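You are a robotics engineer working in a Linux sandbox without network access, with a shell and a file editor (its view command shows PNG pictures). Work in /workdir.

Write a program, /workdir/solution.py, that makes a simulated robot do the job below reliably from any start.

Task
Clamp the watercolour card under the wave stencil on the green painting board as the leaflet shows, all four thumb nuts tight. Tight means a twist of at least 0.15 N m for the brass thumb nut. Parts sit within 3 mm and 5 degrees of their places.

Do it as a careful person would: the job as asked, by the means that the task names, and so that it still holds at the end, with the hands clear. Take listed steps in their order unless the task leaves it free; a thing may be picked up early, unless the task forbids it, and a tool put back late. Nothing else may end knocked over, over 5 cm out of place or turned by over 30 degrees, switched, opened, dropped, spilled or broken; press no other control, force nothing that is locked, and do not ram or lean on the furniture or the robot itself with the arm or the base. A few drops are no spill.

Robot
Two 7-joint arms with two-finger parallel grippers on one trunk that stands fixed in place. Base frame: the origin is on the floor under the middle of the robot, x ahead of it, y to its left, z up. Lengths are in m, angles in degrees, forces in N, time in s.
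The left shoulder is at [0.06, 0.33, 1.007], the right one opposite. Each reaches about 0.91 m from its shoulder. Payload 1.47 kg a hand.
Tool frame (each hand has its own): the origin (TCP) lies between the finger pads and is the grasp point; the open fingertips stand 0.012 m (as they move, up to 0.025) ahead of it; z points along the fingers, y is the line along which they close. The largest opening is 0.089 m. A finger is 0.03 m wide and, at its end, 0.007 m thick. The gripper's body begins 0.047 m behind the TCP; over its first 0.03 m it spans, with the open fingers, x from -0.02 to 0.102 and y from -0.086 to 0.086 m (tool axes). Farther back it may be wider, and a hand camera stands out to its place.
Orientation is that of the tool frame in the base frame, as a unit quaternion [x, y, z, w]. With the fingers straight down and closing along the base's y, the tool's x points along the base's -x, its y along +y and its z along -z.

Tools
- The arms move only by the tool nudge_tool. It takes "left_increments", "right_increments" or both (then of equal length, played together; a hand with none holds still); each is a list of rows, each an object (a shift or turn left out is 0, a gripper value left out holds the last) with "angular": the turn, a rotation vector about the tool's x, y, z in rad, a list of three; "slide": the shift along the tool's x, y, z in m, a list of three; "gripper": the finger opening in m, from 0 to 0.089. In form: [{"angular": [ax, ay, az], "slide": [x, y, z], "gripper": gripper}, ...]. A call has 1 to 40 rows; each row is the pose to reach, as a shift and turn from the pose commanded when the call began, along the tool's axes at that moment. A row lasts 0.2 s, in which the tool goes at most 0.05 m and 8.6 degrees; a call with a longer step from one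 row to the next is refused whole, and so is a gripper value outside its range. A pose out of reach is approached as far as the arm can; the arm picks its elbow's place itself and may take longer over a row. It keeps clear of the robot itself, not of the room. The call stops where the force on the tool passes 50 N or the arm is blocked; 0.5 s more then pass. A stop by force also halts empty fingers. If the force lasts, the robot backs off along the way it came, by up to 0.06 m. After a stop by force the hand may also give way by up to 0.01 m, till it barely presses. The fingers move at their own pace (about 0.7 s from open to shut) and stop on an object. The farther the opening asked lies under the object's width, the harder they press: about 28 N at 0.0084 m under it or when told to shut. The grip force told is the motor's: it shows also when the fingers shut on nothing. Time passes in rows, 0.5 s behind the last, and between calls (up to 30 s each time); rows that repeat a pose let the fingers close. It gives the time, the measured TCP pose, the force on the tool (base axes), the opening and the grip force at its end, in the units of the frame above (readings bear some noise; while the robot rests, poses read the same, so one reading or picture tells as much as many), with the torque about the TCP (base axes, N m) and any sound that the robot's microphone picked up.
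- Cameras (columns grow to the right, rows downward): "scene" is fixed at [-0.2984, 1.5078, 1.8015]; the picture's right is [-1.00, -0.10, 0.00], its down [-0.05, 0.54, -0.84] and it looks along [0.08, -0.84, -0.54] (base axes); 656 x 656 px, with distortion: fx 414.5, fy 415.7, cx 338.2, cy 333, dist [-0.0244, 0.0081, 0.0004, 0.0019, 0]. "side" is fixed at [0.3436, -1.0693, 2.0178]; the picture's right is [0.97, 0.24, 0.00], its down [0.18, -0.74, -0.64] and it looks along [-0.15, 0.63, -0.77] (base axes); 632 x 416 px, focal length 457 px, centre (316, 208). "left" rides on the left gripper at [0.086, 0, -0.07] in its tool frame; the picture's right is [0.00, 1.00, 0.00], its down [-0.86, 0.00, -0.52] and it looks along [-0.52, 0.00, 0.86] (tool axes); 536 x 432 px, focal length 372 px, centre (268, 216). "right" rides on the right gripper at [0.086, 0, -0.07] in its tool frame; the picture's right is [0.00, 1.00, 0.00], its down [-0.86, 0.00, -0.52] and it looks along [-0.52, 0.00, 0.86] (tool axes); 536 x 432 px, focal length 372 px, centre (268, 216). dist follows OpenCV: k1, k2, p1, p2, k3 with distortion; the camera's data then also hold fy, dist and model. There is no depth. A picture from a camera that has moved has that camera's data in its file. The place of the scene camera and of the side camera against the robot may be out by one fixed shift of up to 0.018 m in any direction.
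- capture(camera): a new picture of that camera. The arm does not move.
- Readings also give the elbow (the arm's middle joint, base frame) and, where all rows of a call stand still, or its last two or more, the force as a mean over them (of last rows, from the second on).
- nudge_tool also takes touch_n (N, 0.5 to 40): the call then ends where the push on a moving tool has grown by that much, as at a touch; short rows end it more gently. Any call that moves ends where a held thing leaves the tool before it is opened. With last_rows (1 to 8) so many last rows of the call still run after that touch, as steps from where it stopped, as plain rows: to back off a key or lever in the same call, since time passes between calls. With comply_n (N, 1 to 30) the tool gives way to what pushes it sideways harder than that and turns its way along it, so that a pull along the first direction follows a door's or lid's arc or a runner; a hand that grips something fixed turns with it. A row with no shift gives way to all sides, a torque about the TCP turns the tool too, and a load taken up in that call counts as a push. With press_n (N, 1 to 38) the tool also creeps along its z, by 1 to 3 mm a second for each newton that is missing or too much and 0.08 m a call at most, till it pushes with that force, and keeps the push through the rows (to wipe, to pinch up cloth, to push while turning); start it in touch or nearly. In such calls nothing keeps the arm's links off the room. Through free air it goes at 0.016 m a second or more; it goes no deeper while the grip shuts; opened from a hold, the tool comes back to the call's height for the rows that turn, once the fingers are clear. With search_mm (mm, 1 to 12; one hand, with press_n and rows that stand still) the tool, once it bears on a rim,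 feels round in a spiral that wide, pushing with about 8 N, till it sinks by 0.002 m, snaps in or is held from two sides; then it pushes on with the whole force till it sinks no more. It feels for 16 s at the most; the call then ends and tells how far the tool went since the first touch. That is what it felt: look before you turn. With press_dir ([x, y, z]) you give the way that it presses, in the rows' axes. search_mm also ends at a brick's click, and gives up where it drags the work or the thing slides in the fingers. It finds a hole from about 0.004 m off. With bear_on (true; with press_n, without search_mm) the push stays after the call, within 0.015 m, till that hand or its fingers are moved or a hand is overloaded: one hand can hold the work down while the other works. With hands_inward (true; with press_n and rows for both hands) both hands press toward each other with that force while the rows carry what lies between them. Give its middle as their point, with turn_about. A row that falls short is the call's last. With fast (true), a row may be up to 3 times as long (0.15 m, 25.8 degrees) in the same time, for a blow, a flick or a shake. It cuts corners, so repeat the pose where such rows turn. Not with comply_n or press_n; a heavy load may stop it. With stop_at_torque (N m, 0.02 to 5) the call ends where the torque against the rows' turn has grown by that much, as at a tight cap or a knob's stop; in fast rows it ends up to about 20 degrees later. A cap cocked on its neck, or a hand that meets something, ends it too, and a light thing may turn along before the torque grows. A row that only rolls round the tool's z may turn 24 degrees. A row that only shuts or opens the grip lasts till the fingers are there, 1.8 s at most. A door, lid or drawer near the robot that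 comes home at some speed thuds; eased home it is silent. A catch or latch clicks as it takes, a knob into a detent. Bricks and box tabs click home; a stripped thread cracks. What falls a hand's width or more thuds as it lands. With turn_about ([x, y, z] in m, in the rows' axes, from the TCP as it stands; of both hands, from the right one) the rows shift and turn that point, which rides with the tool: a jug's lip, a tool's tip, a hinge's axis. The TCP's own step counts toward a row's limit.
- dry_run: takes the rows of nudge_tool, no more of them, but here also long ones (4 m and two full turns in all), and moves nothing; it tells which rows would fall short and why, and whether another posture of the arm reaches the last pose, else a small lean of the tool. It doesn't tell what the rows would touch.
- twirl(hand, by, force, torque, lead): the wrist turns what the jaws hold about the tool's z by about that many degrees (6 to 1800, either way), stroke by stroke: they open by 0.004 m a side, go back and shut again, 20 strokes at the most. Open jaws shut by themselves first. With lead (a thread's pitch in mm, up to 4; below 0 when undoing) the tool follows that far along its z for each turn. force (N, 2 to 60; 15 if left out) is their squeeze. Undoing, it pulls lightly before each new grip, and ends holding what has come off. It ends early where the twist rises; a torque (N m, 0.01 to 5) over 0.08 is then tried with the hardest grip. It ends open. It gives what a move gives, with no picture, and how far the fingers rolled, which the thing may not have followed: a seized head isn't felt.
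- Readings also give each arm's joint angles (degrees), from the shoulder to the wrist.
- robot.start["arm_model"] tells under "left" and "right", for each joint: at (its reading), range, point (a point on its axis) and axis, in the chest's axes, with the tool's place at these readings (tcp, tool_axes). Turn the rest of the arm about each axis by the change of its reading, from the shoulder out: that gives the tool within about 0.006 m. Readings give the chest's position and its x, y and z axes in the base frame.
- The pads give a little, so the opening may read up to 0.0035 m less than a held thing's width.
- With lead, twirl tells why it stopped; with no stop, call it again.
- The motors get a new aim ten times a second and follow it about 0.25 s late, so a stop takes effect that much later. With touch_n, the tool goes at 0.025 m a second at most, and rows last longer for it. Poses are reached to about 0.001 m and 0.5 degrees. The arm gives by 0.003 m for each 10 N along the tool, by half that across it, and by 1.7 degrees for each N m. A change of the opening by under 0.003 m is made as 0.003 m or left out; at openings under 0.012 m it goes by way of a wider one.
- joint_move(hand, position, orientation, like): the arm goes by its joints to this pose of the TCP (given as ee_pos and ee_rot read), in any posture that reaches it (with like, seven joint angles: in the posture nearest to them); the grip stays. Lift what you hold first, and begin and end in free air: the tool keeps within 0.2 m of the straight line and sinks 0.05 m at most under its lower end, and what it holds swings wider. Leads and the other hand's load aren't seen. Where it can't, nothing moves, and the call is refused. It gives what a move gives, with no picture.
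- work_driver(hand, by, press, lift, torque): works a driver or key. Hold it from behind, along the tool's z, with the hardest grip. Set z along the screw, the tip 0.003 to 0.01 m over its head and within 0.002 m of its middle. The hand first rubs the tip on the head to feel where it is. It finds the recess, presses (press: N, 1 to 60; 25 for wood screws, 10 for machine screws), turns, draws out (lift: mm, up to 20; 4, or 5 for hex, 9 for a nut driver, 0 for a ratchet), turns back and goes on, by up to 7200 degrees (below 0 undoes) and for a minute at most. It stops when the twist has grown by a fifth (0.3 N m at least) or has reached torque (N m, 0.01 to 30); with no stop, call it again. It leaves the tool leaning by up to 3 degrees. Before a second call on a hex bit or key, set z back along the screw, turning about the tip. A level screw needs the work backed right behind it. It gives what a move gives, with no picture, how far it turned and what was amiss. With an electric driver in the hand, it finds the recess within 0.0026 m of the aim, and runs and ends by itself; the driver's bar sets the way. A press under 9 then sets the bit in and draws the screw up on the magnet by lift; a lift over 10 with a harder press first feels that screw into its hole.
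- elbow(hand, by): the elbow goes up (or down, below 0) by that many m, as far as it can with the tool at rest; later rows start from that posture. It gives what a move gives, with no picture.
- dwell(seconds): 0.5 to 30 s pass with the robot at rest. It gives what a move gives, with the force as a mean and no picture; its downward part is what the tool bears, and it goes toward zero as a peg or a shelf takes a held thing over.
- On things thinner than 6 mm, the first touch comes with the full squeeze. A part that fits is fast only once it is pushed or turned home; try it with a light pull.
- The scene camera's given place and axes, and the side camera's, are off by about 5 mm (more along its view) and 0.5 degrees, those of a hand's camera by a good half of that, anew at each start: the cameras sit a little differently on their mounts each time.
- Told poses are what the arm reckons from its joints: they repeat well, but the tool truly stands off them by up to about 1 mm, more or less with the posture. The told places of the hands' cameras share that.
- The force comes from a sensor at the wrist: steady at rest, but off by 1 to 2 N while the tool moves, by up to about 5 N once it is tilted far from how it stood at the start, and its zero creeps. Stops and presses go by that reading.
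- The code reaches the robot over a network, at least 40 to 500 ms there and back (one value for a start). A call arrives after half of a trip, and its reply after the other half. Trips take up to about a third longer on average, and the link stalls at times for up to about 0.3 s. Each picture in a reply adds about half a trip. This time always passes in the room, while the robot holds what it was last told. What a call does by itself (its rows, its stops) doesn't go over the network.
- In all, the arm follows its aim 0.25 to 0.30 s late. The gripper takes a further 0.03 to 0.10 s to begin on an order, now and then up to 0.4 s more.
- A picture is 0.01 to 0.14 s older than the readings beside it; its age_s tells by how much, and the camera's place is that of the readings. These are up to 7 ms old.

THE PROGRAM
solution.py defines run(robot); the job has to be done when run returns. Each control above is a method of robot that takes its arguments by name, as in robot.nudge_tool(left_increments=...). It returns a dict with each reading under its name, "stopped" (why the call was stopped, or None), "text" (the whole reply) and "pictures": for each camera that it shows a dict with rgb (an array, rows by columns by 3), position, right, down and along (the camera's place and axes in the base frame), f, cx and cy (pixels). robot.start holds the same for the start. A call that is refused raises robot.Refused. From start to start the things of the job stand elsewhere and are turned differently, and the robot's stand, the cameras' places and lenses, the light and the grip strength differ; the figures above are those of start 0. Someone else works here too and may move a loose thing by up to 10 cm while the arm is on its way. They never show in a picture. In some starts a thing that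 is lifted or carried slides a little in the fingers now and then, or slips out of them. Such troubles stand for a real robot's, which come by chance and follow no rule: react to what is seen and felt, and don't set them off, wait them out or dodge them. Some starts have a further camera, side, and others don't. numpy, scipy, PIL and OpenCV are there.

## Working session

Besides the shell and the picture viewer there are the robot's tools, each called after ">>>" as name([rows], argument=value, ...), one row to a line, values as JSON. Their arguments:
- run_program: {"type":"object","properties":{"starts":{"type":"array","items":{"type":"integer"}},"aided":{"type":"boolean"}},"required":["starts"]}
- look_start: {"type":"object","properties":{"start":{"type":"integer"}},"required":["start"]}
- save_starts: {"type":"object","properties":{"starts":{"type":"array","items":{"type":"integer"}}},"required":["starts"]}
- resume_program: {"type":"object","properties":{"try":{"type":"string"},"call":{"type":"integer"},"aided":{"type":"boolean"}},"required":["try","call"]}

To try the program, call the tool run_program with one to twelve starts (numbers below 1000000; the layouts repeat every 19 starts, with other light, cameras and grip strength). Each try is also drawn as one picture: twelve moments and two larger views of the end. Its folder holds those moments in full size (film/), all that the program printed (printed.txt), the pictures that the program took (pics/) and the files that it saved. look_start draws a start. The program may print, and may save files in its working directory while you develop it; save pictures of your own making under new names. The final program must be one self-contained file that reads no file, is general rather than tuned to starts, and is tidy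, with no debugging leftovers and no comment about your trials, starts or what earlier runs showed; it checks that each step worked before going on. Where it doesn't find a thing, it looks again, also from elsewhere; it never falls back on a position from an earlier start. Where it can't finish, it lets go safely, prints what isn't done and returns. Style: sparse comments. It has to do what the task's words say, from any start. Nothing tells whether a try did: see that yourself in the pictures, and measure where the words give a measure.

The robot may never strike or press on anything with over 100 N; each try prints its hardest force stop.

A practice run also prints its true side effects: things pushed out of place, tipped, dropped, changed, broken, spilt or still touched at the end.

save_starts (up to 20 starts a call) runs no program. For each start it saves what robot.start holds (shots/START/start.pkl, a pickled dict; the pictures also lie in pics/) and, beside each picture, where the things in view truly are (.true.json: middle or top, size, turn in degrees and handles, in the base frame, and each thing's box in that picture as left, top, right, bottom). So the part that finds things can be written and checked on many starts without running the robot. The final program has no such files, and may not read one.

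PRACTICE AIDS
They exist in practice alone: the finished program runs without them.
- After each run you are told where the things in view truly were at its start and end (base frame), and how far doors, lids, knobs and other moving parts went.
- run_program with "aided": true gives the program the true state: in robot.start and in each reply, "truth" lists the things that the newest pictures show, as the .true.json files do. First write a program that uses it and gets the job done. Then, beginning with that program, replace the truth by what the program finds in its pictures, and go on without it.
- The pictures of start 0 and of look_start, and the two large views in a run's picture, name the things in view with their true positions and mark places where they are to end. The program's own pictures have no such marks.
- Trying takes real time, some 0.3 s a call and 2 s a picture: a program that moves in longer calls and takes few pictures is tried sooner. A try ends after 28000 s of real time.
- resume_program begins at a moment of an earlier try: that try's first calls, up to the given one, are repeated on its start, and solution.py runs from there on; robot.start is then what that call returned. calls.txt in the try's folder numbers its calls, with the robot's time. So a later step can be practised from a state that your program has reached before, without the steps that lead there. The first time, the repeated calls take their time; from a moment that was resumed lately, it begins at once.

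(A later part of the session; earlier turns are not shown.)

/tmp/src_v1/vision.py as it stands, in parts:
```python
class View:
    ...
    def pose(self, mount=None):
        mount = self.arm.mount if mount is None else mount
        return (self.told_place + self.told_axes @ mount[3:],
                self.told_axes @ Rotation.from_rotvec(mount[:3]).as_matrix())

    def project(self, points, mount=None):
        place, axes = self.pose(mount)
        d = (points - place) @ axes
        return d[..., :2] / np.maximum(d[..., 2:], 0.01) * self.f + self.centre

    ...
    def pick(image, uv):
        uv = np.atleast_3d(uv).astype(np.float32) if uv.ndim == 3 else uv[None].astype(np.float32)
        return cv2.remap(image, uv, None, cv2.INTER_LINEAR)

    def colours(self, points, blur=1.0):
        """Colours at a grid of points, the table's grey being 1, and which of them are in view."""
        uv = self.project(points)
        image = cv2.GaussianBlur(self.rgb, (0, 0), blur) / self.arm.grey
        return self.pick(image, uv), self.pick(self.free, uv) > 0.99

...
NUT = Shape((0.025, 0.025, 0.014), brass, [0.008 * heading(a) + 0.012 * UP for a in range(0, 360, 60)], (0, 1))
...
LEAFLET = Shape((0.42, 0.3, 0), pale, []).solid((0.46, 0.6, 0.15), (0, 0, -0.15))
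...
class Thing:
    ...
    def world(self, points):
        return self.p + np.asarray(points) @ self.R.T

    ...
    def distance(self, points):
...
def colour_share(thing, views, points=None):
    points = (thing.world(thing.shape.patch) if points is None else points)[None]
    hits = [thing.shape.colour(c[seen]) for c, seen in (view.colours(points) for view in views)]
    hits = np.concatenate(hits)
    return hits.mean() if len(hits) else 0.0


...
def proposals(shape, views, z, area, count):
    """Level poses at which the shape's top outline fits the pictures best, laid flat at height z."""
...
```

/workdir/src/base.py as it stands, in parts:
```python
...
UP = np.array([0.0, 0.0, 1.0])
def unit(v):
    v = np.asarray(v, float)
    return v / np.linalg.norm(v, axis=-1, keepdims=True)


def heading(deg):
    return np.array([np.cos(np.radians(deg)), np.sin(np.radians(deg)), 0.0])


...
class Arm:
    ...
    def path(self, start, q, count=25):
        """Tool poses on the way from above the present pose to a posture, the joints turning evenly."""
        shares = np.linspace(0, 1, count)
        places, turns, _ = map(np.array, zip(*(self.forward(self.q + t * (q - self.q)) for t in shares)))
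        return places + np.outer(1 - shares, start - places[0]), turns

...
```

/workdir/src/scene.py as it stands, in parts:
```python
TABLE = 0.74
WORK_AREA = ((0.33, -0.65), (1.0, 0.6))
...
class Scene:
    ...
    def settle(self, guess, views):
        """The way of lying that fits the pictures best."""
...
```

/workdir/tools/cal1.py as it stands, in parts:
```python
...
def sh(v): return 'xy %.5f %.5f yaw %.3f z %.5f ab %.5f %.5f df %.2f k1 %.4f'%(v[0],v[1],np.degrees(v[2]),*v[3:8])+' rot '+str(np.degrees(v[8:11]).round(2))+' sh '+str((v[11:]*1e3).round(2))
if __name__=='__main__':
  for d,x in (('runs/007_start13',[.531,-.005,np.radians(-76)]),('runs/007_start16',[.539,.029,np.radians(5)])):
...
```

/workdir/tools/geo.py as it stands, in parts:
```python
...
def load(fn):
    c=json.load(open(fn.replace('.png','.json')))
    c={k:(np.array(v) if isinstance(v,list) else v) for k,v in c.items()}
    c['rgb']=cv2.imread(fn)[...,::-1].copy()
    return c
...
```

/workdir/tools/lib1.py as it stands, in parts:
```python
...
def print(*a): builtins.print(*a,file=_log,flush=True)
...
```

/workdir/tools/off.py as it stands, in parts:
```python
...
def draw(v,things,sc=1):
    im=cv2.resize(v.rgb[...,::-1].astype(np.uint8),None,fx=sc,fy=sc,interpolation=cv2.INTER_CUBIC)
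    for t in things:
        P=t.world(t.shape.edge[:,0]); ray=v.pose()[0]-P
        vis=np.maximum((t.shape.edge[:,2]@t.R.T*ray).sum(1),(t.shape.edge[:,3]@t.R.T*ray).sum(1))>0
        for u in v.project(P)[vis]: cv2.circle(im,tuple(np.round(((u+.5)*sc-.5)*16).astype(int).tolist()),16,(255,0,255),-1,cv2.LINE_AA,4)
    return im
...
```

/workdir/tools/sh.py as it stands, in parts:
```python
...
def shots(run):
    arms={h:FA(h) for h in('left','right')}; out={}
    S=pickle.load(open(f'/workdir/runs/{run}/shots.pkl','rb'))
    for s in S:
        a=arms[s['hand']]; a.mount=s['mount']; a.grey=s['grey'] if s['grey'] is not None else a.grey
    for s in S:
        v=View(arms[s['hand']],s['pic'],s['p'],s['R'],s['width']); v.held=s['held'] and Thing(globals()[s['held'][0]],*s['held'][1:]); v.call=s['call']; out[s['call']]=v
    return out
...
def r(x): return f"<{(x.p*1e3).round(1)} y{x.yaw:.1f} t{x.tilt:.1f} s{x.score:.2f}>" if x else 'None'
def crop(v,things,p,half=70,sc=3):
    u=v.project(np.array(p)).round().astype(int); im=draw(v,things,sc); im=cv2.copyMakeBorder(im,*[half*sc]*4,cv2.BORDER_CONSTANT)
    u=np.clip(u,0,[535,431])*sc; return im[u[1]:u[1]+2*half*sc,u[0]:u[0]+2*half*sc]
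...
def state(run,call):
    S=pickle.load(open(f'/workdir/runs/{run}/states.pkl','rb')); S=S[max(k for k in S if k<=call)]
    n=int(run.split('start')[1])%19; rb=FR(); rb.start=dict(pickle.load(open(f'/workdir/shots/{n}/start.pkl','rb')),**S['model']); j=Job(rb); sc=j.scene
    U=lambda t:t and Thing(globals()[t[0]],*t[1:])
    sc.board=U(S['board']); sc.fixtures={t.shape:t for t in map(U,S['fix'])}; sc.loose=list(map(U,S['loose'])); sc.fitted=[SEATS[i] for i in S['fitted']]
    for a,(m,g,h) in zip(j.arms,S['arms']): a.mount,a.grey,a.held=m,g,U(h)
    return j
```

```bash
cd /workdir; SKIP='xxxx' tools/lg 022_start71 0 260 140 | head -60; echo ...; tools/lg 022_start71 1333 1500 150 | grep -v "BAR\|STENCIL\|LEAF\|REST\|PLATE"; cat tools/sh.py; ls runs/022_start71 runs/022_start71/pics | head -30
```

```text
0#0 > calibrate ()
1#1 = raise_elbow left [ 432.9 165.7 1010.7] R(y0 t0) F[-0.1 -0.1 0. ] w88.8 J3 -14 J7 -153 
9#4 = follow left [ 400.1 499.5 1080.9] R(y180 t0) F[ 0.1 -0.2 0. ] w88.8 J3 -19 J7 -20 [ 24. -2. -19. 0. -7. 0. 6.]
13#7 = raise_elbow right [ 392.5 -245.1 1087.6] R(y0 t0) F[ 0.3 -0.1 -0.1] w88.8 J3 -14 J7 -159 
45#24 = follow right [ 400.7 -499.8 1082.9] R(y180 t0) F[0.3 0.2 0.2] w88.8 J3 -21 J7 -19 [ 26. -1. -21. -1. -8. 1. 7.]
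48#27 = raise_elbow left [ 399.7 499.8 1079.6] R(y-180 t0) F[-0.2 -0.2 0.2] w88.8 J3 -19 J7 -20 
54#31 = raise_elbow left [ 580.3 400.7 1060.3] R(y180 t31) F[-0.3 -0.4 0.3] w88.8 J3 -12 J7 -11 
82#41 = follow left [ 400.2 500.3 1079.3] R(y-180 t0) F[-0.1 -0.3 0.8] w88.8 J3 -21 J7 -20 [ 26. -2. -21. 0. -7. 0. 7.]
84#43 = raise_elbow right [ 399.9 -500.3 1079.9] R(y-180 t0) F[0.2 0. 0.3] w88.8 J3 -21 J7 -20 
97#50 = raise_elbow right [652.7 48.8 874.1] R(y112 t0) F[0.1 0. 0.4] w88.8 J3 -14 J7 96 
105#52 = follow right [658. 38.3 882.6] R(y-48 t1) F[ 0.1 -0.6 0.5] w88.8 J3 16 J7 -96 [ -6. 1. 16. -1. -14. 1. 4.]
108#55 = raise_elbow right [659.1 38.2 883.6] R(y-48 t0) F[0.2 0. 0.2] w88.8 J3 16 J7 -96 
115#58 = raise_elbow left [ 400.4 500. 1080.2] R(y-180 t0) F[ 0. -0.3 0.5] w88.8 J3 -21 J7 -19 
125#62 = follow left [659.9 48. 875.2] R(y54 t0) F[-0.2 -0.3 0.5] w88.8 J3 20 J7 -93 [-13. 1. 20. 0. -15. 1. 8.]
128#65 = raise_elbow left [660.8 47.3 873.7] R(y54 t0) F[-0.1 -0.3 0.5] w88.8 J3 20 J7 -93 
136#67 = follow left [654.9 37. 882.8] R(y-106 t0) F[-0.3 0.1 0.2] w88.8 J3 -17 J7 94 [ 10. 1. -17. -0. 13. 1. -6.]
137#69 = take_stock <LEAFLET [855.4 126. 740. ] y-90.0 t63.0 s0.00>
 <REST [609.2 277. 740. ] y-89.1 t0.0 s0.47>
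 <PLATE [ 591.2 -243.6 740. ] y87.1 t0.0 s0.68>
 <STANDING_CARD [699.7 278.3 752. ] y-89.0 t2.2 s0.56>
 <STENCIL [579.8 276.6 755.8] y90.9 t0.2 s0.82>
 <BAR [ 501.5 -283. 748. ] y20.9 t0.0 s0.61>
 <BAR [ 595. -177.6 748. ] y87.2 t0.0 s0.61>
 <NUT [ 590.6 -108.9 740. ] y0.0 t0.0 s0.61>
 <NUT [ 686.1 -275.4 745. ] y15.4 t42.0 s0.47>
 <BOARD [655.4 39.8 740. ] y83.8 t0.0 s0.93>
137#69 > take_card ()
164#70 = raise_elbow left [654.9 36.6 883.8] R(y-106 t0) F[-0.4 -0.3 0. ] w88.8 J3 -17 J7 94 
181#76 = rows [touch_n] left [700.7 278.9 839.6] R(y91 t1) F[-0.2 -0.2 0. ] w40.0 J3 9 J7 -80 
 truth stiff watercol [0.7, 0.276, 0.806] -179.0 89
 truth stiff watercol [0.7, 0.277, 0.831] -180.0 89
 truth stiff watercol [0.7, 0.276, 0.876] -179.0 89
186#79 > lay_card (left)
 truth stiff watercol [0.674, 0.099, 0.941] 141.0 90
 truth stiff watercol [0.665, 0.075, 0.953] -23.0 90
 truth stiff watercol [0.666, 0.075, 0.951] -127.0 90
 truth stiff watercol [0.665, 0.075, 0.951] -131.0 90
194#83 = refit_board <BOARD [655.5 39.5 740. ] y83.8 t0.0 s0.80>
196#84 = raise_elbow left [666. 75. 984.7] R(y-106 t0) F[-0.2 -0.3 -0.2] w2.0 J3 -14 J7 92 
 truth stiff watercol [0.653, 0.027, 0.842] -96.0 138
 truth stiff watercol [0.652, 0.026, 0.842] -96.0 138
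 truth stiff watercol [0.653, 0.027, 0.8] -96.0 138
 truth stiff watercol [0.652, 0.027, 0.793] -97.0 138
205#88 = rows [touch_n] left [657.1 52.8 815. ] R(y-7 t48) F[0.2 0. 1.5] w2.0 J3 -9 J7 148 
 truth stiff watercol [0.654, 0.035, 0.777] -97.0 158
 truth stiff watercol [0.654, 0.038, 0.757] -96.0 180
218#95 = raise_elbow left [656.6 46.1 911.1] R(y-106 t0) F[-0.3 -0.2 0.1] w70.0 J3 -13 J7 95 
225#97 = follow left [651.1 33.5 910.7] R(y54 t0) F[-0.4 -0.1 0. ] w70.0 J3 20 J7 -92 [-12. 2. 20. -0. -14. 1. 7.]
226#99 = refit_board <BOARD [655.3 39.8 740. ] y83.8 t0.0 s0.87>
226#99 = see_card <CARD [ 0.3 0.1 15.8] y0.1 t0.1 s0.86>
226#99 > fit_part (<STENCIL [ 0. 0. 18.] y0.0 t0.0 s0.00>)
226#99 > pick_up (<STENCIL [579.8 276.6 755.8] y90.9 t0.2 s0.82> <STENCIL [ 0. 0. 18.] y0.0 t0.0 s0.00>)
229#100 = raise_elbow left [651.9 33.7 910.4] R(y54 t0) F[ 0.2 -0.2 0.4] w70.0 J3 20 J7 -92 
232#101 = follow left [578.1 276.1 846.1] R(y61 t0) F[ 0. -0.8 0. ] w70.0 J3 18 J7 -108 [-17. 1. 18. -0. -7. 1. 5.]
234#104 = refit_part <STENCIL [580. 276.6 755.9] y90.9 t0.1 s0.85> 0.85
243#106 = rows [touch_n] left [579.8 277.1 786.2] R(y61 t0) F[-0.2 -0.2 0.2] w34.0 J3 16 J7 -105 
244#107 = note_hold True <STENCIL [ 0.3 -0. 30.3] y150.1 t179.9 s0.85> w16.0
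 truth wave stencil [0.579, 0.274, 0.817] -89.0 0
246#109 = refit_held <STENCIL [ 0.5 0. 30.5] y149.9 t179.9 s0.61> pitch -0.0
 truth wave stencil [0.579, 0.275, 0.817] -89.0 0
...
 <BOARD [655.7 38.9 740. ] y84.2 t0.0 s0.68>
 <NUT [700.6 -34. 770. ] y84.2 t0.0 s0.00>
 <NUT [597.2 -23.6 770. ] y84.2 t0.0 s0.00>
 <NUT [714.3 101.3 770. ] y84.2 t0.0 s0.00>
1333#432 > fit_part (<NUT [68. 52. 30.] y0.0 t0.0 s0.00>)
1333#432 ! fit_part Lost line 1405
1333#432 > survey ()
 <NUT [ 594.4 -328.1 748. ] y0.0 t0.0 s0.66>
 <BOARD [655.3 36.8 740. ] y84.1 t0.0 s0.68>
 <NUT [700. -36.2 770. ] y84.1 t0.0 s0.00>
 <NUT [596.6 -25.5 770. ] y84.1 t0.0 s0.00>
 <NUT [714. 99.1 770. ] y84.1 t0.0 s0.00>
1415#468 > fit_part (<NUT [68. 52. 30.] y0.0 t0.0 s0.00>)
1415#468 > pick_up (<NUT [ 594.4 -328.1 748. ] y0.0 t0.0 s0.66> <NUT [68. 52. 30.] y0.0 t0.0 s0.00>)
1452#475 = refit_part <NUT [ 594.7 -328.4 748. ] y0.0 t0.0 s0.68> 0.68
1459#477 = rows [touch_n] right [ 595. -328.3 775.9] R(y-180 t0) F[0.1 0.3 0.8] w42.8 J3 -11 J7 -6 
1461#478 = note_hold True <NUT [-0.2 -0. 28.1] y90.0 t179.9 s0.68> w26.0
1462#480 = refit_held <NUT [ 0.7 0.2 27.4] y90.0 t176.9 s0.55> pitch -3.1
1472#484 = refit_held <NUT [-0.2 0.3 26.9] y90.0 t178.1 s0.54> pitch -1.9
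1472#484 = refit_board <BOARD [655.2 37.1 740. ] y84.1 t0.0 s0.62>
1475#486 = line_up ([610.3 109.7 796.9] R(y14 t0)) right [610.6 109.5 807.9] R(y14 t0) F[0. 0.4 0.1] w26.0 J3 26 J7 -146 
1475#486 > start_thread (right <NUT [68. 52. 30.] y0.0 t0.0 s0.00> [610.3 109.7 796.9] R(y14 t0) 0)
1477#487 = rows [touch_n] right [609.7 109.7 803.6] R(y14 t0) F[-0.3 0.3 0.4] w26.0 J3 26 J7 -146 r5 TOUCH
1485#488 = rows [press_n, press_dir, turn_about] right [610.2 108.8 802.8] R(y78 t0) F[-1.2 -2.9 2.6] w26.0 J3 -19 J7 134 
1487#489 = rows [touch_n] right [610.2 108.8 802.8] R(y78 t0) F[ 0.6 -1.2 -0.2] w26.0 J3 -19 J7 134 r5 TOUCH
1491#492 > tighten (right <NUT [68. 52. 30.] y0.0 t0.0 s0.00>)
 twirl right lead: 1.0, torque: 0.22} {920.0, 6, None} [0.6102, 0.1094, 0.8052] [-0.05, 0.03, 0.0]
 twirl right lead: 1.0, torque: 0.22} {900.0, 6, None} [0.6102, 0.1097, 0.8045] [-0.06, -0.03, -0.01]
 twirl right lead: 1.0, torque: 0.22} {84.0, 3, TQ} [0.6101, 0.1096, 0.8047] [-0.08, -0.02, -0.01]
import sys,pickle; sys.path.insert(0,'/workdir/tools')
from off import *
def shots(run):
    arms={h:FA(h) for h in('left','right')}; out={}
    S=pickle.load(open(f'/workdir/runs/{run}/shots.pkl','rb'))
    for s in S:
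        a=arms[s['hand']]; a.mount=s['mount']; a.grey=s['grey'] if s['grey'] is not None else a.grey
    for s in S:
        v=View(arms[s['hand']],s['pic'],s['p'],s['R'],s['width']); v.held=s['held'] and Thing(globals()[s['held'][0]],*s['held'][1:]); v.call=s['call']; out[s['call']]=v
    return out
def T(shape,p,yaw=0): return Thing(shape,np.array(p)/1e3,turn(UP,yaw))
def r(x): return f"<{(x.p*1e3).round(1)} y{x.yaw:.1f} t{x.tilt:.1f} s{x.score:.2f}>" if x else 'None'
def crop(v,things,p,half=70,sc=3):
    u=v.project(np.array(p)).round().astype(int); im=draw(v,things,sc); im=cv2.copyMakeBorder(im,*[half*sc]*4,cv2.BORDER_CONSTANT)
    u=np.clip(u,0,[535,431])*sc; return im[u[1]:u[1]+2*half*sc,u[0]:u[0]+2*half*sc]
class FR: pass
def state(run,call):
    S=pickle.load(open(f'/workdir/runs/{run}/states.pkl','rb')); S=S[max(k for k in S if k<=call)]
    n=int(run.split('start')[1])%19; rb=FR(); rb.start=dict(pickle.load(open(f'/workdir/shots/{n}/start.pkl','rb')),**S['model']); j=Job(rb); sc=j.scene
    U=lambda t:t and Thing(globals()[t[0]],*t[1:])
    sc.board=U(S['board']); sc.fixtures={t.shape:t for t in map(U,S['fix'])}; sc.loose=list(map(U,S['loose'])); sc.fitted=[SEATS[i] for i in S['fitted']]
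    for a,(m,g,h) in zip(j.arms,S['arms']): a.mount,a.grey,a.held=m,g,U(h)
    return j
runs/022_start71:
calls.txt
film
film.png
log.txt
pics
printed.txt
shots.pkl
solution.py
states.pkl

runs/022_start71/pics:
000_left.json
000_left.png
000_right.json
000_right.png
000_scene.json
000_scene.png
000_side.json
000_side.png
014_right.json
014_right.png
018_right.json
018_right.png
022_right.json
022_right.png
025_right.json
025_right.png
029_right.json
029_right.png
```

```bash
cd /workdir; cat tools/off.py; tools/lg 022_start71 260 1240 130 | grep -v "refit_\|twirl\|rows\|BAR \|STENCIL\|LEAF\|REST\|PLATE\|line_up\|tighten\|start_thr"; cat > /tmp/a.py <<'E'
import sys; sys.path.insert(0,'/workdir/tools')
from sh import *
V=shots('022_start71'); print(list(V))
ims=[draw(V[k],[],1) for k in (14,18,22,25)]
cv2.imwrite('/workdir/view/a.png',np.vstack([np.hstack(ims[:2]),np.hstack(ims[2:])]))
E
python3 /tmp/a.py
```

```text
import sys,time; sys.path.insert(0,'/workdir/tools')
from ds import *; from mont import mont
exec(open('/workdir/src/base.py').read()+open('/workdir/src/vision.py').read()+open('/workdir/src/scene.py').read()+open('/workdir/src/plan.py').read()+open('/workdir/src/job.py').read())
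np.set_printoptions(suppress=True,linewidth=220,precision=4)
class FA:
    def __init__(s,h): s.hand=h; s.mount=np.zeros(6); s.grey=np.ones(3,np.float32)
def views(d):
    arms={h:FA(h) for h in('left','right')}; V=[]
    for s in d['shots']:
        v=View(arms[s['hand']],s['pic'],s['p'],s['R'],s['width']); v.tag=s['tag']; V.append(v)
    for a in arms.values():
        px=np.concatenate([v.rgb[::4,::4][v.free[::4,::4]>0] for v in V if v.arm is a and v.tag=='survey'])
        g=np.median(px,0)
        for k in range(3):
            c=px/g; g=np.median(px[(c.max(1)<1.15*c.min(1))&(abs(np.log(c.mean(1)+1e-3))<.35)],0)
        a.grey=g.astype(np.float32)
    return arms,V
def sel(V,h,*tags): return [v for v in V if v.arm.hand==h and v.tag in tags]
def draw(v,things,sc=1):
    im=cv2.resize(v.rgb[...,::-1].astype(np.uint8),None,fx=sc,fy=sc,interpolation=cv2.INTER_CUBIC)
    for t in things:
        P=t.world(t.shape.edge[:,0]); ray=v.pose()[0]-P
        vis=np.maximum((t.shape.edge[:,2]@t.R.T*ray).sum(1),(t.shape.edge[:,3]@t.R.T*ray).sum(1))>0
        for u in v.project(P)[vis]: cv2.circle(im,tuple(np.round(((u+.5)*sc-.5)*16).astype(int).tolist()),16,(255,0,255),-1,cv2.LINE_AA,4)
    return im
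def calibrated(d):
    arms,V=views(d); cal=pickle.load(open('/workdir/view/cal.pkl','rb'))
    for h in arms: arms[h].mount=cal[d['n'],h]
    return arms,V
def near(T,p): return min(T,key=lambda t:np.linalg.norm(np.array(t['centre'])-p))
AREA=((.35,-.65),(1.0,.5))
305#137 ! fit_part Lost line 1007
305#137 > survey ()
 <NUT [ 594.5 -327.9 748. ] y0.0 t0.0 s0.67>
 <NUT [ 621.1 -275.9 748. ] y0.0 t0.0 s0.66>
 <NUT [ 590.7 -108.8 740. ] y0.0 t0.0 s0.62>
 <NUT [ 686.3 -275.5 744.6] y-0.1 t41.4 s0.48>
 <BOARD [654.6 37.7 740. ] y83.6 t0.0 s0.69>
452#201 ! fit_part Lost line 1405
452#201 > survey ()
 <NUT [ 621. -275.8 748. ] y0.0 t0.0 s0.57>
 <NUT [ 590.7 -108.5 740. ] y0.0 t0.0 s0.56>
 <NUT [ 686.2 -275.8 744.7] y-15.1 t41.6 s0.44>
 <NUT [ 783.2 -553.8 745. ] y-0.0 t33.5 s0.33>
 <BOARD [655.1 39.8 740. ] y83.7 t0.0 s0.66>
583#260 > fit_part (<NUT [-68. -52. 30.] y0.0 t0.0 s0.00>)
583#260 > pick_up (<NUT [ 621. -275.8 748. ] y0.0 t0.0 s0.57> <NUT [-68. -52. 30.] y0.0 t0.0 s0.00>)
609#270 = note_hold True <NUT [-0.7 -0. 28.1] y90.0 t179.9 s0.71> w26.0
793#293 = check_seated <NUT [698.9 -36. 769.9] y83.7 t0.0 s0.61>
793#293 > fit_part (<NUT [-68. 52. 30.] y0.0 t0.0 s0.00>)
793#293 > pick_up (<NUT [ 590.7 -108.5 740. ] y0.0 t0.0 s0.56> <NUT [-68. 52. 30.] y0.0 t0.0 s0.00>)
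810#301 = note_hold True <NUT [ 0.6 -0. 28.3] y90.0 t180.0 s0.74> w26.0
988#324 = check_seated <NUT [596.4 -25.7 769.9] y83.9 t0.0 s0.64>
988#324 > fit_part (<NUT [ 68. -52. 30.] y0.0 t0.0 s0.00>)
988#324 > pick_up (<NUT [ 686.2 -275.8 744.7] y-15.1 t41.6 s0.44> None)
1010#332 = note_hold True <NUT [-1.2 -0. 28.7] y90.0 t149.9 s0.47> w24.8
1012#334 > set_down (right <NUT [ 68. -52. 30.] y0.0 t0.0 s0.00>)
1026#341 > pick_up (<NUT [605.3 41.5 760. ] y83.9 t0.0 s0.50> <NUT [ 68. -52. 30.] y0.0 t0.0 s0.00>)
1052#352 = note_hold True <NUT [-0.6 -0. 27.7] y90.0 t179.5 s0.66> w24.8
1234#374 = check_seated <NUT [714.7 101.7 770.2] y84.1 t0.0 s0.61>
1234#374 > fit_part (<NUT [68. 52. 30.] y0.0 t0.0 s0.00>)
1234#374 > pick_up (<NUT [ 783.2 -553.8 745. ] y-0.0 t33.5 s0.33> None)
[11, 14, 17, 20, 23, 30, 34, 37, 40, 46, 49, 54, 61, 64, 69, 74, 83, 94, 99, 104, 109, 113, 124, 131, 136, 142, 145, 148, 151, 154, 162, 166, 170, 173, 180, 183, 188, 191, 201, 207, 210, 213, 216, 219, 227, 231, 234, 237, 241, 246, 250, 260, 267, 272, 276, 293, 298, 303, 307, 324, 329, 334, 349, 354, 357, 374, 382, 387, 397, 401, 405, 409, 412, 415, 422, 426, 429, 432, 439, 442, 445, 448, 451, 458, 462, 465, 468, 475, 480, 484, 502]Traceback (most recent call last):
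  File "/tmp/a.py", line 4, in <module>
    ims=[draw(V[k],[],1) for k in (14,18,22,25)]
              ~^^^
KeyError: 18
```

View /workdir/view/a.png

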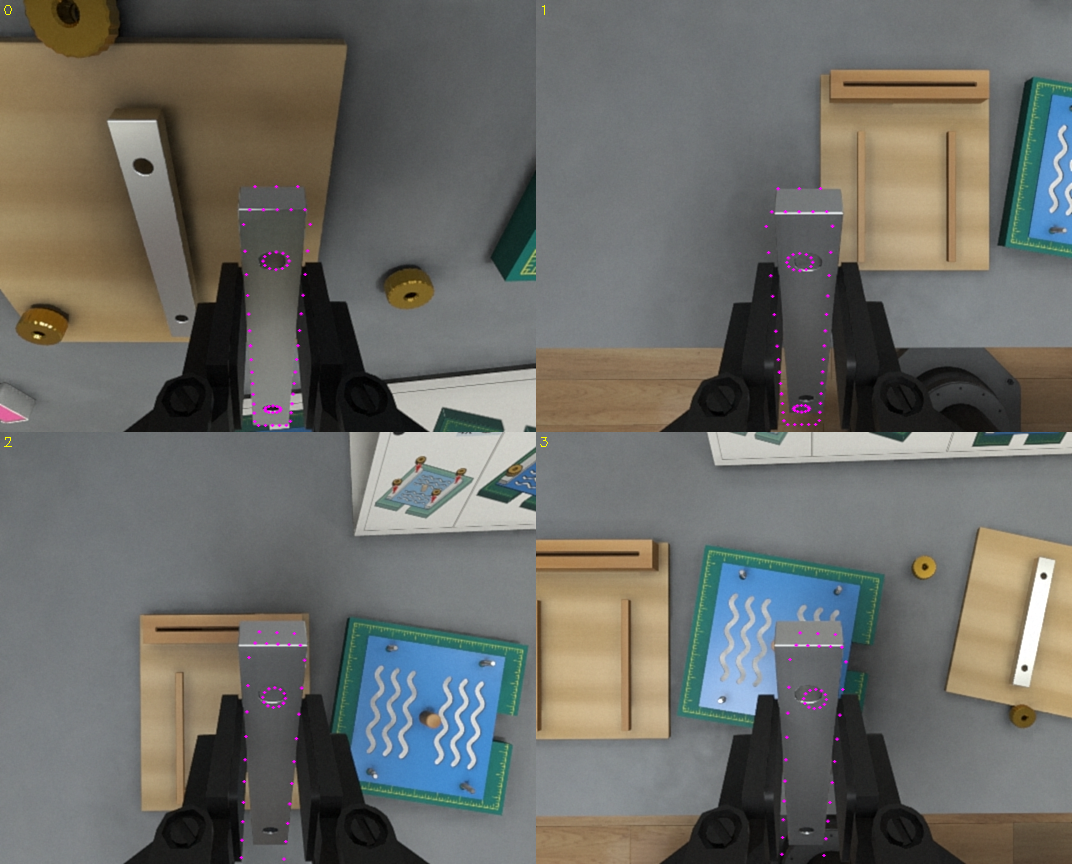

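```bash
cd /workdir; cat > /tmp/a.py <<'E'
import sys; sys.path.insert(0,'/workdir/tools')
from sh import *
V=shots('022_start71')
ims=[draw(V[k],[],1) for k in (11,14,20,382)]
cv2.imwrite('/workdir/view/a.png',np.vstack([np.hstack(ims[:2]),np.hstack(ims[2:])]))
j=state('022_start71',70); sc=j.scene; sc.loose=[]
for name,ks in (('first',[11,14,17,20,23,30,34,37,40]),('third',[207,210,213,216,219,227,231,234,237]),('4',[401,405,409,412,415,422,426,429,432])):
    views=[V[k] for k in ks]
    print(name)
    for g in proposals(NUT,views,TABLE+0.004,WORK_AREA,9):
        t=sc.settle(g,views); beside = t.middle + 0.02 * np.array([heading(a) for a in range(0, 360, 30)])
        print(r(g),r(t),'col %.2f beside %.2f'%(colour_share(t,views),colour_share(t,views,beside)))
E
python3 /tmp/a.py
```

```text
first
<[ 592. -108.  744.] y0.0 t0.0 s0.27> <[ 590.7 -108.9  740. ] y0.0 t0.0 s0.61> col 0.50 beside 0.00
<[ 762. -552.  744.] y0.0 t0.0 s0.26> <[ 766.4 -554.   740. ] y0.0 t0.0 s0.32> col 1.00 beside 0.17
<[ 692. -276.  744.] y0.0 t0.0 s0.24> <[ 686.1 -275.3  745.1] y15.3 t41.9 s0.47> col 1.00 beside 0.00
<[ 778. -550.  744.] y0.0 t0.0 s0.24> <[ 783.1 -553.9  744.9] y0.0 t32.7 s0.33> col 1.00 beside 0.21
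<[ 620. -276.  744.] y0.0 t0.0 s0.14> <[ 621.1 -276.1  748. ] y0.0 t0.0 s0.63> col 0.30 beside 0.00
<[ 592. -328.  744.] y0.0 t0.0 s0.13> <[ 594.6 -328.2  748. ] y0.0 t0.0 s0.66> col 0.22 beside 0.00
<[966. 240. 744.] y0.0 t0.0 s0.06> <[972.3 232.6 745.4] y-1.7 t39.8 s0.29> col 0.75 beside 0.14
third
<[ 762. -552.  744.] y0.0 t0.0 s0.25> <[ 766.5 -553.6  740. ] y0.0 t0.0 s0.32> col 1.00 beside 0.21
<[ 620. -276.  744.] y0.0 t0.0 s0.25> <[ 621.  -275.8  748. ] y0.0 t0.0 s0.57> col 0.56 beside 0.00
<[ 778. -550.  744.] y0.0 t0.0 s0.23> <[ 783.2 -553.8  745. ] y-0.0 t33.5 s0.33> col 1.00 beside 0.21
<[ 590. -108.  744.] y0.0 t0.0 s0.23> <[ 590.7 -108.5  740. ] y0.0 t0.0 s0.56> col 0.43 beside 0.00
<[ 692. -276.  744.] y0.0 t0.0 s0.22> <[ 686.2 -275.8  744.7] y-15.1 t41.6 s0.44> col 0.97 beside 0.00
4
<[ 530. -296.  744.] y0.0 t0.0 s0.22> <[ 529.  -296.3  748. ] y0.0 t0.0 s0.28> col 1.00 beside 0.15
<[ 594. -328.  744.] y0.0 t0.0 s0.15> <[ 594.4 -328.1  748. ] y0.0 t0.0 s0.65> col 0.28 beside 0.00
<[ 514. -294.  744.] y0.0 t0.0 s0.15> <[ 513.5 -290.6  751. ] y7.7 t34.9 s0.32> col 1.00 beside 0.23
<[720. 106. 744.] y0.0 t0.0 s0.11> <[716.9 102.9 758. ] y0.0 t0.0 s0.27> col 0.88 beside 0.03
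<[706. -42. 744.] y0.0 t0.0 s0.10> <[701.8 -35.7 758. ] y0.0 t0.0 s0.28> col 0.65 beside 0.03
<[594. -28. 744.] y0.0 t0.0 s0.07> <[596.  -25.8 758. ] y0.0 t0.0 s0.30> col 0.53 beside 0.00
<[966. 240. 744.] y0.0 t0.0 s0.06> <[964.9 247.9 744.6] y7.8 t30.0 s0.40> col 1.00 beside 0.00
```

View /workdir/view/a.png

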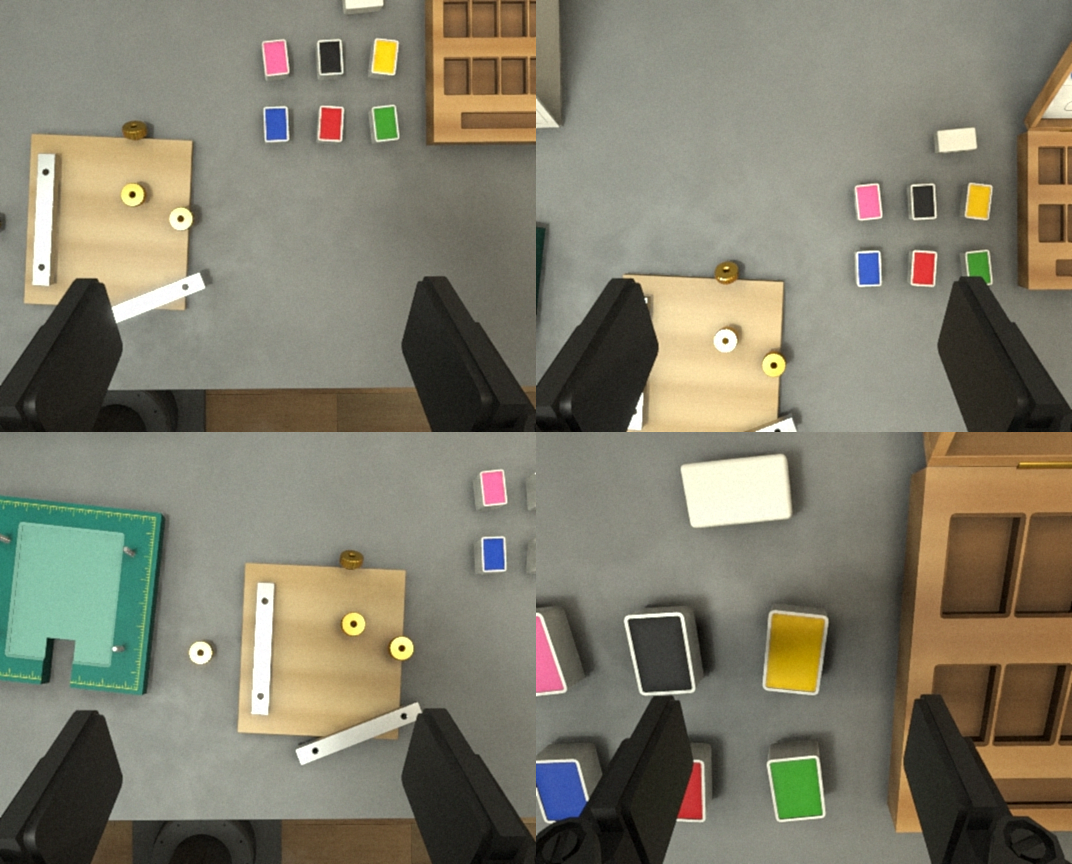

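```bash
cd /workdir; ls runs/*/shots.pkl | sed 's/runs.//; s/.shots.pkl//' | tr '\n' ' '; nproc; free -g; ls shots | tr '\n' ' '; python3 - <<'E'
import json,glob
f=sorted(glob.glob('/workdir/shots/14/pics/*.true.json')); print(f)
d=json.load(open(f[-1])); d=d if isinstance(d,list) else d.get('things',d)
for t in d: print(t)
E
```

```text
017_start13 017_start7 018_start13 018_start7 019_start13 020_start57 020_start58 020_start59 020_start60 020_start61 020_start62 020_start63 020_start64 021_start58 021_start62 021_start65 021_start66 021_start67 021_start68 022_start58 022_start65 022_start66 022_start67 022_start68 022_start69 022_start70 022_start71 022_start72 022_start73 022_start74 022_start75 2
               total        used        free      shared  buff/cache   available
Mem:               3           0           3           0           0           3
Swap:              0           0           0
0 1 10 11 12 13 14 15 16 17 18 2 3 4 5 6 7 8 9 ['/workdir/shots/14/pics/000_left.true.json', '/workdir/shots/14/pics/000_right.true.json', '/workdir/shots/14/pics/000_scene.true.json', '/workdir/shots/14/pics/000_side.true.json']
{'name': 'green painting board', 'centre': [0.654, 0.038, 0.759], 'size': [0.19, 0.2, 0.038], 'yaw': -96.0, 'tilt': 0, 'foot_top_z': [0.74, 0.777], 'box': [447, 190, 508, 232]}
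{'name': 'stiff watercolour card', 'centre': [0.701, 0.276, 0.806], 'size': [0.108, 0.14, 0.002], 'yaw': -179.0, 'tilt': 88, 'foot_top_z': [0.752, 0.86], 'box': [473, 144, 487, 182]}
{'name': 'wave stencil', 'centre': [0.579, 0.275, 0.767], 'size': [0.158, 0.152, 0.022], 'yaw': -89.0, 'tilt': 0, 'foot_top_z': [0.756, 0.778], 'box': [429, 163, 469, 184]}
{'name': 'clamp bar', 'centre': [0.595, -0.177, 0.753], 'size': [0.018, 0.144, 0.01], 'yaw': -93.0, 'tilt': 0, 'foot_top_z': [0.748, 0.758], 'box': [449, 243, 494, 253]}
{'name': 'clamp bar', 'centre': [0.501, -0.283, 0.753], 'size': [0.018, 0.144, 0.01], 'yaw': -159.0, 'tilt': 0, 'foot_top_z': [0.748, 0.758], 'box': [434, 252, 462, 287]}
{'name': 'brass thumb nut', 'centre': [0.594, -0.328, 0.755], 'size': [0.026, 0.025, 0.014], 'yaw': 126.0, 'tilt': 0, 'foot_top_z': [0.748, 0.762], 'box': [476, 277, 486, 285]}
{'name': 'brass thumb nut', 'centre': [0.59, -0.109, 0.747], 'size': [0.026, 0.025, 0.014], 'yaw': 0.0, 'tilt': 0, 'foot_top_z': [0.74, 0.754], 'box': [462, 232, 470, 238]}
{'name': 'brass thumb nut', 'centre': [0.621, -0.276, 0.755], 'size': [0.026, 0.025, 0.014], 'yaw': 60.0, 'tilt': 0, 'foot_top_z': [0.748, 0.762], 'box': [481, 265, 491, 273]}
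{'name': 'brass thumb nut', 'centre': [0.691, -0.276, 0.751], 'size': [0.026, 0.025, 0.014], 'yaw': 2.0, 'tilt': 46, 'foot_top_z': [0.737, 0.766], 'box': [505, 268, 513, 276]}
{'name': 'clamp board', 'centre': [0.591, -0.243, 0.744], 'size': [0.18, 0.19, 0.008], 'yaw': -93.0, 'tilt': 0, 'foot_top_z': [0.74, 0.748], 'box': [441, 241, 510, 289]}
{'name': 'stencil rest', 'centre': [0.607, 0.275, 0.754], 'size': [0.19, 0.22, 0.028], 'yaw': -89.0, 'tilt': 0, 'foot_top_z': [0.74, 0.768], 'box': [426, 161, 485, 191]}
```

```bash
cd /workdir; cat > tools/t13.py <<'E'
import sys,json,glob; sys.path.insert(0,'/workdir/tools')
from sh import *
def truth(n):
    out=[]
    for f in glob.glob(f'/workdir/shots/{n%19}/pics/*.true.json'):
        d=json.load(open(f)); d=d if isinstance(d,list) else d.get('things',d)
        for t in d:
            if not any(t['name']==o['name'] and np.linalg.norm(np.subtract(t['centre'],o['centre']))<0.005 for o in out): out.append(t)
    return out
def hollow(t,views):
    res=[]
    for v in views:
        ray=unit(v.pose()[0]-t.middle); c=ray@t.R[:,2]
        z=0.014 if c>0 else 0
        if abs(c)<0.5: continue
        hole=[0.0017*heading(a)+z*UP for a in range(0,360,45)]+[z*UP]
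        ring=[(0.007 if c>0 else 0.0055)*heading(a)+z*UP for a in range(0,360,30)]
        (h,s1),(g,s2)=(v.colours(t.world(p)[None],0.6) for p in (hole,ring))
        if s1.all() and s2.all(): res.append(h.sum(-1).min()/np.percentile(g.sum(-1),30))
    return res
if __name__=='__main__':
  out=[]
  for run in sys.argv[1:]:
    V=shots(run); n=int(run.split('start')[1]); j=state(run,90); sc=j.scene; sc.loose=[]; sc.fitted=[]
    views=list(V.values())[:9]; nuts=[t for t in truth(n) if 'nut' in t['name']]
    L=sc.fixtures.get(LEAFLET)
    for g in proposals(NUT,views,TABLE+0.004,WORK_AREA,9):
        if L and L.distance(g.p)<=0: continue
        t=sc.settle(g,views); beside = t.middle + 0.02 * np.array([heading(a) for a in range(0, 360, 30)])
        d=min(np.linalg.norm(t.middle-x['centre']) for x in nuts); h=hollow(t,views)
        print(run,'TRUE' if d<0.005 else 'near' if d<0.025 else 'FALSE',(t.middle*1e3).round(),'t%.0f g%.2f s%.2f col %.2f beside %.2f'%(t.tilt,g.score,t.score,colour_share(t,views),colour_share(t,views,beside)),'hollow',np.round(h,2),flush=True)
E
python3 tools/t13.py $(ls runs | grep '^020') 019_start13 018_start7 > /tmp/n1.txt & python3 tools/t13.py $(ls runs | grep '^022') > /tmp/n2.txt; wait; cat /tmp/n1.txt /tmp/n2.txt > /tmp/n.txt; grep -v "TRUE.* t0 " /tmp/n.txt | awk '{s=$0; sub(/.* s0\./,"0.",s); if (s+0>0.29 || $2=="TRUE") print}' | sort -k2,2; echo; grep "TRUE.* t0 " /tmp/n.txt | awk '{s=$0; sub(/.* col /,"",s); if (s+0<0.6) print}'; grep -c TRUE /tmp/n.txt
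```

```text
019_start13 FALSE [ 764. -606.  747.] t0 g0.25 s0.31 col 1.00 beside 0.21 hollow [1.01 1.01]
019_start13 FALSE [ 776. -609.  750.] t46 g0.25 s0.32 col 1.00 beside 0.17 hollow [1.02 0.97]
020_start57 FALSE [ 766. -555.  747.] t0 g0.25 s0.30 col 1.00 beside 0.17 hollow [1.01 1.01]
020_start57 FALSE [ 779. -555.  751.] t30 g0.21 s0.31 col 1.00 beside 0.21 hollow [1.02 1.01]
020_start58 FALSE [ 572. -309.  754.] t31 g0.24 s0.35 col 0.78 beside 0.25 hollow [0.41 0.25 0.18]
020_start58 FALSE [ 612. -250.  756.] t60 g0.23 s0.33 col 0.58 beside 0.14 hollow [0.26 0.4 ]
020_start58 FALSE [ 675. -306.  753.] t34 g0.25 s0.36 col 0.94 beside 0.13 hollow [0.25 0.38 0.28]
020_start59 FALSE [ 650. -195.  752.] t35 g0.25 s0.30 col 0.82 beside 0.26 hollow [0.22 0.22 0.3 ]
020_start59 FALSE [ 780. -607.  750.] t45 g0.19 s0.32 col 1.00 beside 0.17 hollow [1.01 0.99]
020_start60 FALSE [ 626. -111.  753.] t31 g0.29 s0.33 col 0.92 beside 0.12 hollow [0.32 0.36 0.23 0.2 ]
020_start60 FALSE [ 816. -503.  747.] t0 g0.25 s0.30 col 1.00 beside 0.20 hollow [1.01 1.01]
020_start60 FALSE [ 829. -504.  750.] t36 g0.20 s0.30 col 1.00 beside 0.21 hollow [1.02 1.02]
020_start61 FALSE [ 607. -120.  753.] t33 g0.27 s0.32 col 0.92 beside 0.12 hollow [0.27 0.32 0.13 0.24]
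020_start61 FALSE [ 766. -502.  747.] t0 g0.25 s0.30 col 1.00 beside 0.21 hollow [1.02 1.01]
020_start61 FALSE [ 779. -505.  749.] t46 g0.25 s0.31 col 1.00 beside 0.17 hollow [1.01 0.99]
020_start62 FALSE [ 556. -196.  746.] t31 g0.13 s0.31 col 0.69 beside 0.16 hollow [0.15 0.12 0.24 0.12]
020_start62 FALSE [ 818. -652.  752.] t36 g0.10 s0.31 col 1.00 beside 0.11 hollow []
020_start62 FALSE [ 887. -614.  750.] t61 g0.18 s0.33 col 1.00 beside 0.17 hollow []
020_start63 FALSE [ 780. -554.  750.] t39 g0.23 s0.32 col 1.00 beside 0.17 hollow [1.01 1.  ]
020_start64 FALSE [ 760. -276.  753.] t37 g0.12 s0.31 col 0.52 beside 0.12 hollow [0.22 0.31 0.2  0.39]
020_start64 FALSE [ 867. -605.  747.] t0 g0.20 s0.33 col 1.00 beside 0.17 hollow [1.02]
020_start64 FALSE [ 880. -608.  750.] t48 g0.19 s0.34 col 1.00 beside 0.17 hollow [1.01]
022_start58 FALSE [ 566. -310.  754.] t37 g0.22 s0.36 col 0.72 beside 0.25 hollow [0.4  0.23 0.17]
022_start58 FALSE [ 610. -259.  752.] t34 g0.22 s0.32 col 0.62 beside 0.19 hollow [0.26 0.4  0.26 0.18]
022_start58 FALSE [ 675. -305.  753.] t31 g0.26 s0.37 col 0.94 beside 0.15 hollow [0.22 0.37 0.28]
022_start65 FALSE [ 547. -153.  755.] t42 g0.23 s0.30 col 0.76 beside 0.23 hollow [0.2  0.33]
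022_start65 FALSE [ 663. -300.  752.] t32 g0.24 s0.34 col 1.00 beside 0.28 hollow [0.19 0.26 0.2 ]
022_start65 FALSE [ 763. -556.  750.] t32 g0.25 s0.31 col 1.00 beside 0.21 hollow [0.98 1.02]
022_start65 FALSE [ 779. -557.  749.] t42 g0.23 s0.31 col 1.00 beside 0.17 hollow [1.01 0.99]
022_start66 FALSE [ 546. -146.  753.] t35 g0.24 s0.33 col 0.78 beside 0.24 hollow [0.17 0.14 0.37]
022_start66 FALSE [ 779. -554.  751.] t30 g0.23 s0.32 col 1.00 beside 0.21 hollow [1.02 1.01]
022_start67 FALSE [ 533. -149.  753.] t31 g0.24 s0.33 col 0.84 beside 0.22 hollow [0.16 0.2  0.37]
022_start67 FALSE [ 638. -149.  761.] t61 g0.22 s0.31 col 0.73 beside 0.24 hollow [0.46 0.16 0.21]
022_start67 FALSE [ 779. -556.  750.] t41 g0.25 s0.31 col 1.00 beside 0.17 hollow [1.02 1.01]
022_start68 FALSE [ 472. -170.  751.] t57 g0.17 s0.37 col 1.00 beside 0.25 hollow [0.29]
022_start68 FALSE [ 585. -118.  754.] t37 g0.25 s0.33 col 0.81 beside 0.16 hollow [0.26 0.46 0.1 ]
022_start68 FALSE [ 781. -454.  750.] t33 g0.21 s0.30 col 1.00 beside 0.19 hollow [1.04 1.01 1.03]
022_start69 FALSE [ 602. -135.  752.] t37 g0.25 s0.33 col 0.77 beside 0.14 hollow [0.18 0.23 0.11]
022_start69 FALSE [ 763. -556.  749.] t32 g0.25 s0.31 col 1.00 beside 0.25 hollow [1. 1.]
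022_start69 FALSE [ 780. -557.  750.] t40 g0.19 s0.31 col 1.00 beside 0.17 hollow [1. 1.]
022_start70 FALSE [ 545. -200.  753.] t33 g0.19 s0.30 col 0.53 beside 0.12 hollow [0.29 0.25 0.27 0.28 0.28]
022_start70 FALSE [ 768. -604.  747.] t0 g0.25 s0.31 col 1.00 beside 0.17 hollow [1.01 1.01]
022_start70 FALSE [ 780. -607.  751.] t46 g0.22 s0.32 col 1.00 beside 0.17 hollow [1.01 1.  ]
022_start71 FALSE [ 766. -554.  747.] t0 g0.26 s0.32 col 1.00 beside 0.17 hollow [1.01 1.02]
022_start71 FALSE [ 779. -554.  751.] t33 g0.24 s0.33 col 1.00 beside 0.21 hollow [1.03 1.01]
022_start72 FALSE [ 766. -555.  747.] t0 g0.25 s0.30 col 1.00 beside 0.17 hollow [1.   1.01]
022_start72 FALSE [ 778. -558.  750.] t40 g0.24 s0.33 col 1.00 beside 0.17 hollow [1.03 1.  ]
022_start73 FALSE [ 719. -217.  752.] t18 g0.14 s0.34 col 0.42 beside 0.12 hollow [0.17 0.34 0.11 0.19 0.15 0.18]
022_start73 FALSE [ 766. -554.  747.] t0 g0.25 s0.31 col 1.00 beside 0.17 hollow [1.01 1.02]
022_start73 FALSE [ 775. -558.  749.] t48 g0.21 s0.32 col 1.00 beside 0.17 hollow [1.01 0.99]
022_start74 FALSE [ 720. -254.  751.] t18 g0.17 s0.33 col 0.56 beside 0.15 hollow [0.18 0.23 0.16 0.18 0.19]
022_start74 FALSE [ 766. -503.  747.] t0 g0.26 s0.34 col 1.00 beside 0.21 hollow [1.01 1.  ]
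022_start74 FALSE [ 779. -506.  749.] t52 g0.24 s0.34 col 1.00 beside 0.17 hollow [1.01 1.01]
022_start74 FALSE [ 837. -469.  747.] t0 g0.17 s0.32 col 1.00 beside 0.05 hollow [1.]
022_start75 FALSE [ 455. -322.  751.] t56 g0.20 s0.37 col 1.00 beside 0.18 hollow [0.28]
022_start75 FALSE [ 491. -151.  751.] t58 g0.14 s0.32 col 0.71 beside 0.24 hollow [1.02]
022_start75 FALSE [ 561. -323.  755.] t37 g0.23 s0.35 col 0.94 beside 0.25 hollow [0.42 0.19 0.11]
022_start75 FALSE [ 780. -604.  750.] t43 g0.17 s0.32 col 1.00 beside 0.17 hollow [1. 1.]
020_start57 TRUE [ 503. -260.  752.] t43 g0.22 s0.38 col 0.62 beside 0.00 hollow [0.49]
020_start57 TRUE [ 708. -265.  749.] t39 g0.25 s0.46 col 0.97 beside 0.00 hollow [0.37 0.17 0.17 0.48]
020_start58 TRUE [ 520. -375.  751.] t15 g0.24 s0.39 col 0.82 beside 0.00 hollow [0.93]
020_start59 TRUE [ 511. -365.  751.] t4 g0.47 s0.65 col 1.00 beside 0.00 hollow [0.22]
020_start60 TRUE [ 564. -166.  748.] t17 g0.42 s0.63 col 1.00 beside 0.00 hollow [0.09 0.11 0.15 0.13]
020_start61 TRUE [ 627. -269.  755.] t3 g0.44 s0.66 col 1.00 beside 0.00 hollow [0.12 0.21 0.09]
020_start64 TRUE [ 658. -379.  751.] t48 g0.24 s0.44 col 0.95 beside 0.00 hollow [0.15 0.35]
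020_start64 TRUE [ 808. -208.  747.] t13 g0.38 s0.57 col 1.00 beside 0.00 hollow [0.09 0.17 0.08 0.11 0.12 0.09]
022_start58 TRUE [ 518. -375.  751.] t61 g0.21 s0.37 col 1.00 beside 0.00 hollow [1.99 1.08]
022_start65 TRUE [ 603. -315.  749.] t17 g0.52 s0.64 col 1.00 beside 0.00 hollow [0.1  0.11 0.06]
022_start66 TRUE [ 500. -269.  752.] t45 g0.27 s0.39 col 1.00 beside 0.00 hollow [0.54]
022_start71 TRUE [ 691. -276.  750.] t42 g0.24 s0.47 col 1.00 beside 0.00 hollow [0.63 0.37 0.62]
022_start72 TRUE [ 613. -120.  750.] t51 g0.25 s0.42 col 0.88 beside 0.00 hollow [0.43 0.59 0.35 0.33]
022_start75 TRUE [ 627. -362.  750.] t39 g0.27 s0.43 col 1.00 beside 0.00 hollow [0.26 0.21]

022_start71 TRUE [ 591. -109.  747.] t0 g0.27 s0.61 col 0.50 beside 0.00 hollow [0.16 0.26 0.1  0.14]
022_start71 TRUE [ 621. -276.  755.] t0 g0.14 s0.63 col 0.30 beside 0.00 hollow [0.14 0.29 0.22]
022_start71 TRUE [ 595. -328.  755.] t0 g0.13 s0.66 col 0.22 beside 0.00 hollow [0.22 0.16 0.15]
84Traceback (most recent call last):
  File "/workdir/tools/t13.py", line 24, in <module>
    V=shots(run); n=int(run.split('start')[1]); j=state(run,90); sc=j.scene; sc.loose=[]; sc.fitted=[]
                                                  ~~~~~^^^^^^^^
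  File "/workdir/tools/sh.py", line 18, in state
    S=pickle.load(open(f'/workdir/runs/{run}/states.pkl','rb')); S=S[max(k for k in S if k<=call)]
                  ~~~~^^^^^^^^^^^^^^^^^^^^^^^^^^^^^^^^^^^^^^^^
FileNotFoundError: [Errno 2] No such file or directory: '/workdir/runs/018_start7/states.pkl'
```

```bash
cd /workdir; grep -c near /tmp/n.txt; cat > /tmp/a.py <<'E'
import sys; sys.path.insert(0,'/workdir/tools')
from sh import *
ims=[]
for run,p in (('020_start58',(572,-309,754)),('020_start58',(675,-306,753)),('020_start58',(520,-375,751)),('022_start68',(472,-170,751)),('022_start68',(585,-118,754)),('022_start75',(455,-322,751)),('022_start73',(719,-217,752)),('020_start57',(503,-260,752))):
    V=list(shots(run).values())[:9]; p=np.array(p)/1e3
    V=[v for v in V if v.pick(v.free,v.project(p[None])).mean()>0.9][:2]
    ims+= [crop(v,[],p,40,3) for v in (V+V)[:2]]
cv2.imwrite('/workdir/view/a.png',np.vstack([np.hstack(ims[i:i+4]) for i in range(0,16,4)]))
E
python3 /tmp/a.py
```

```text
0
```

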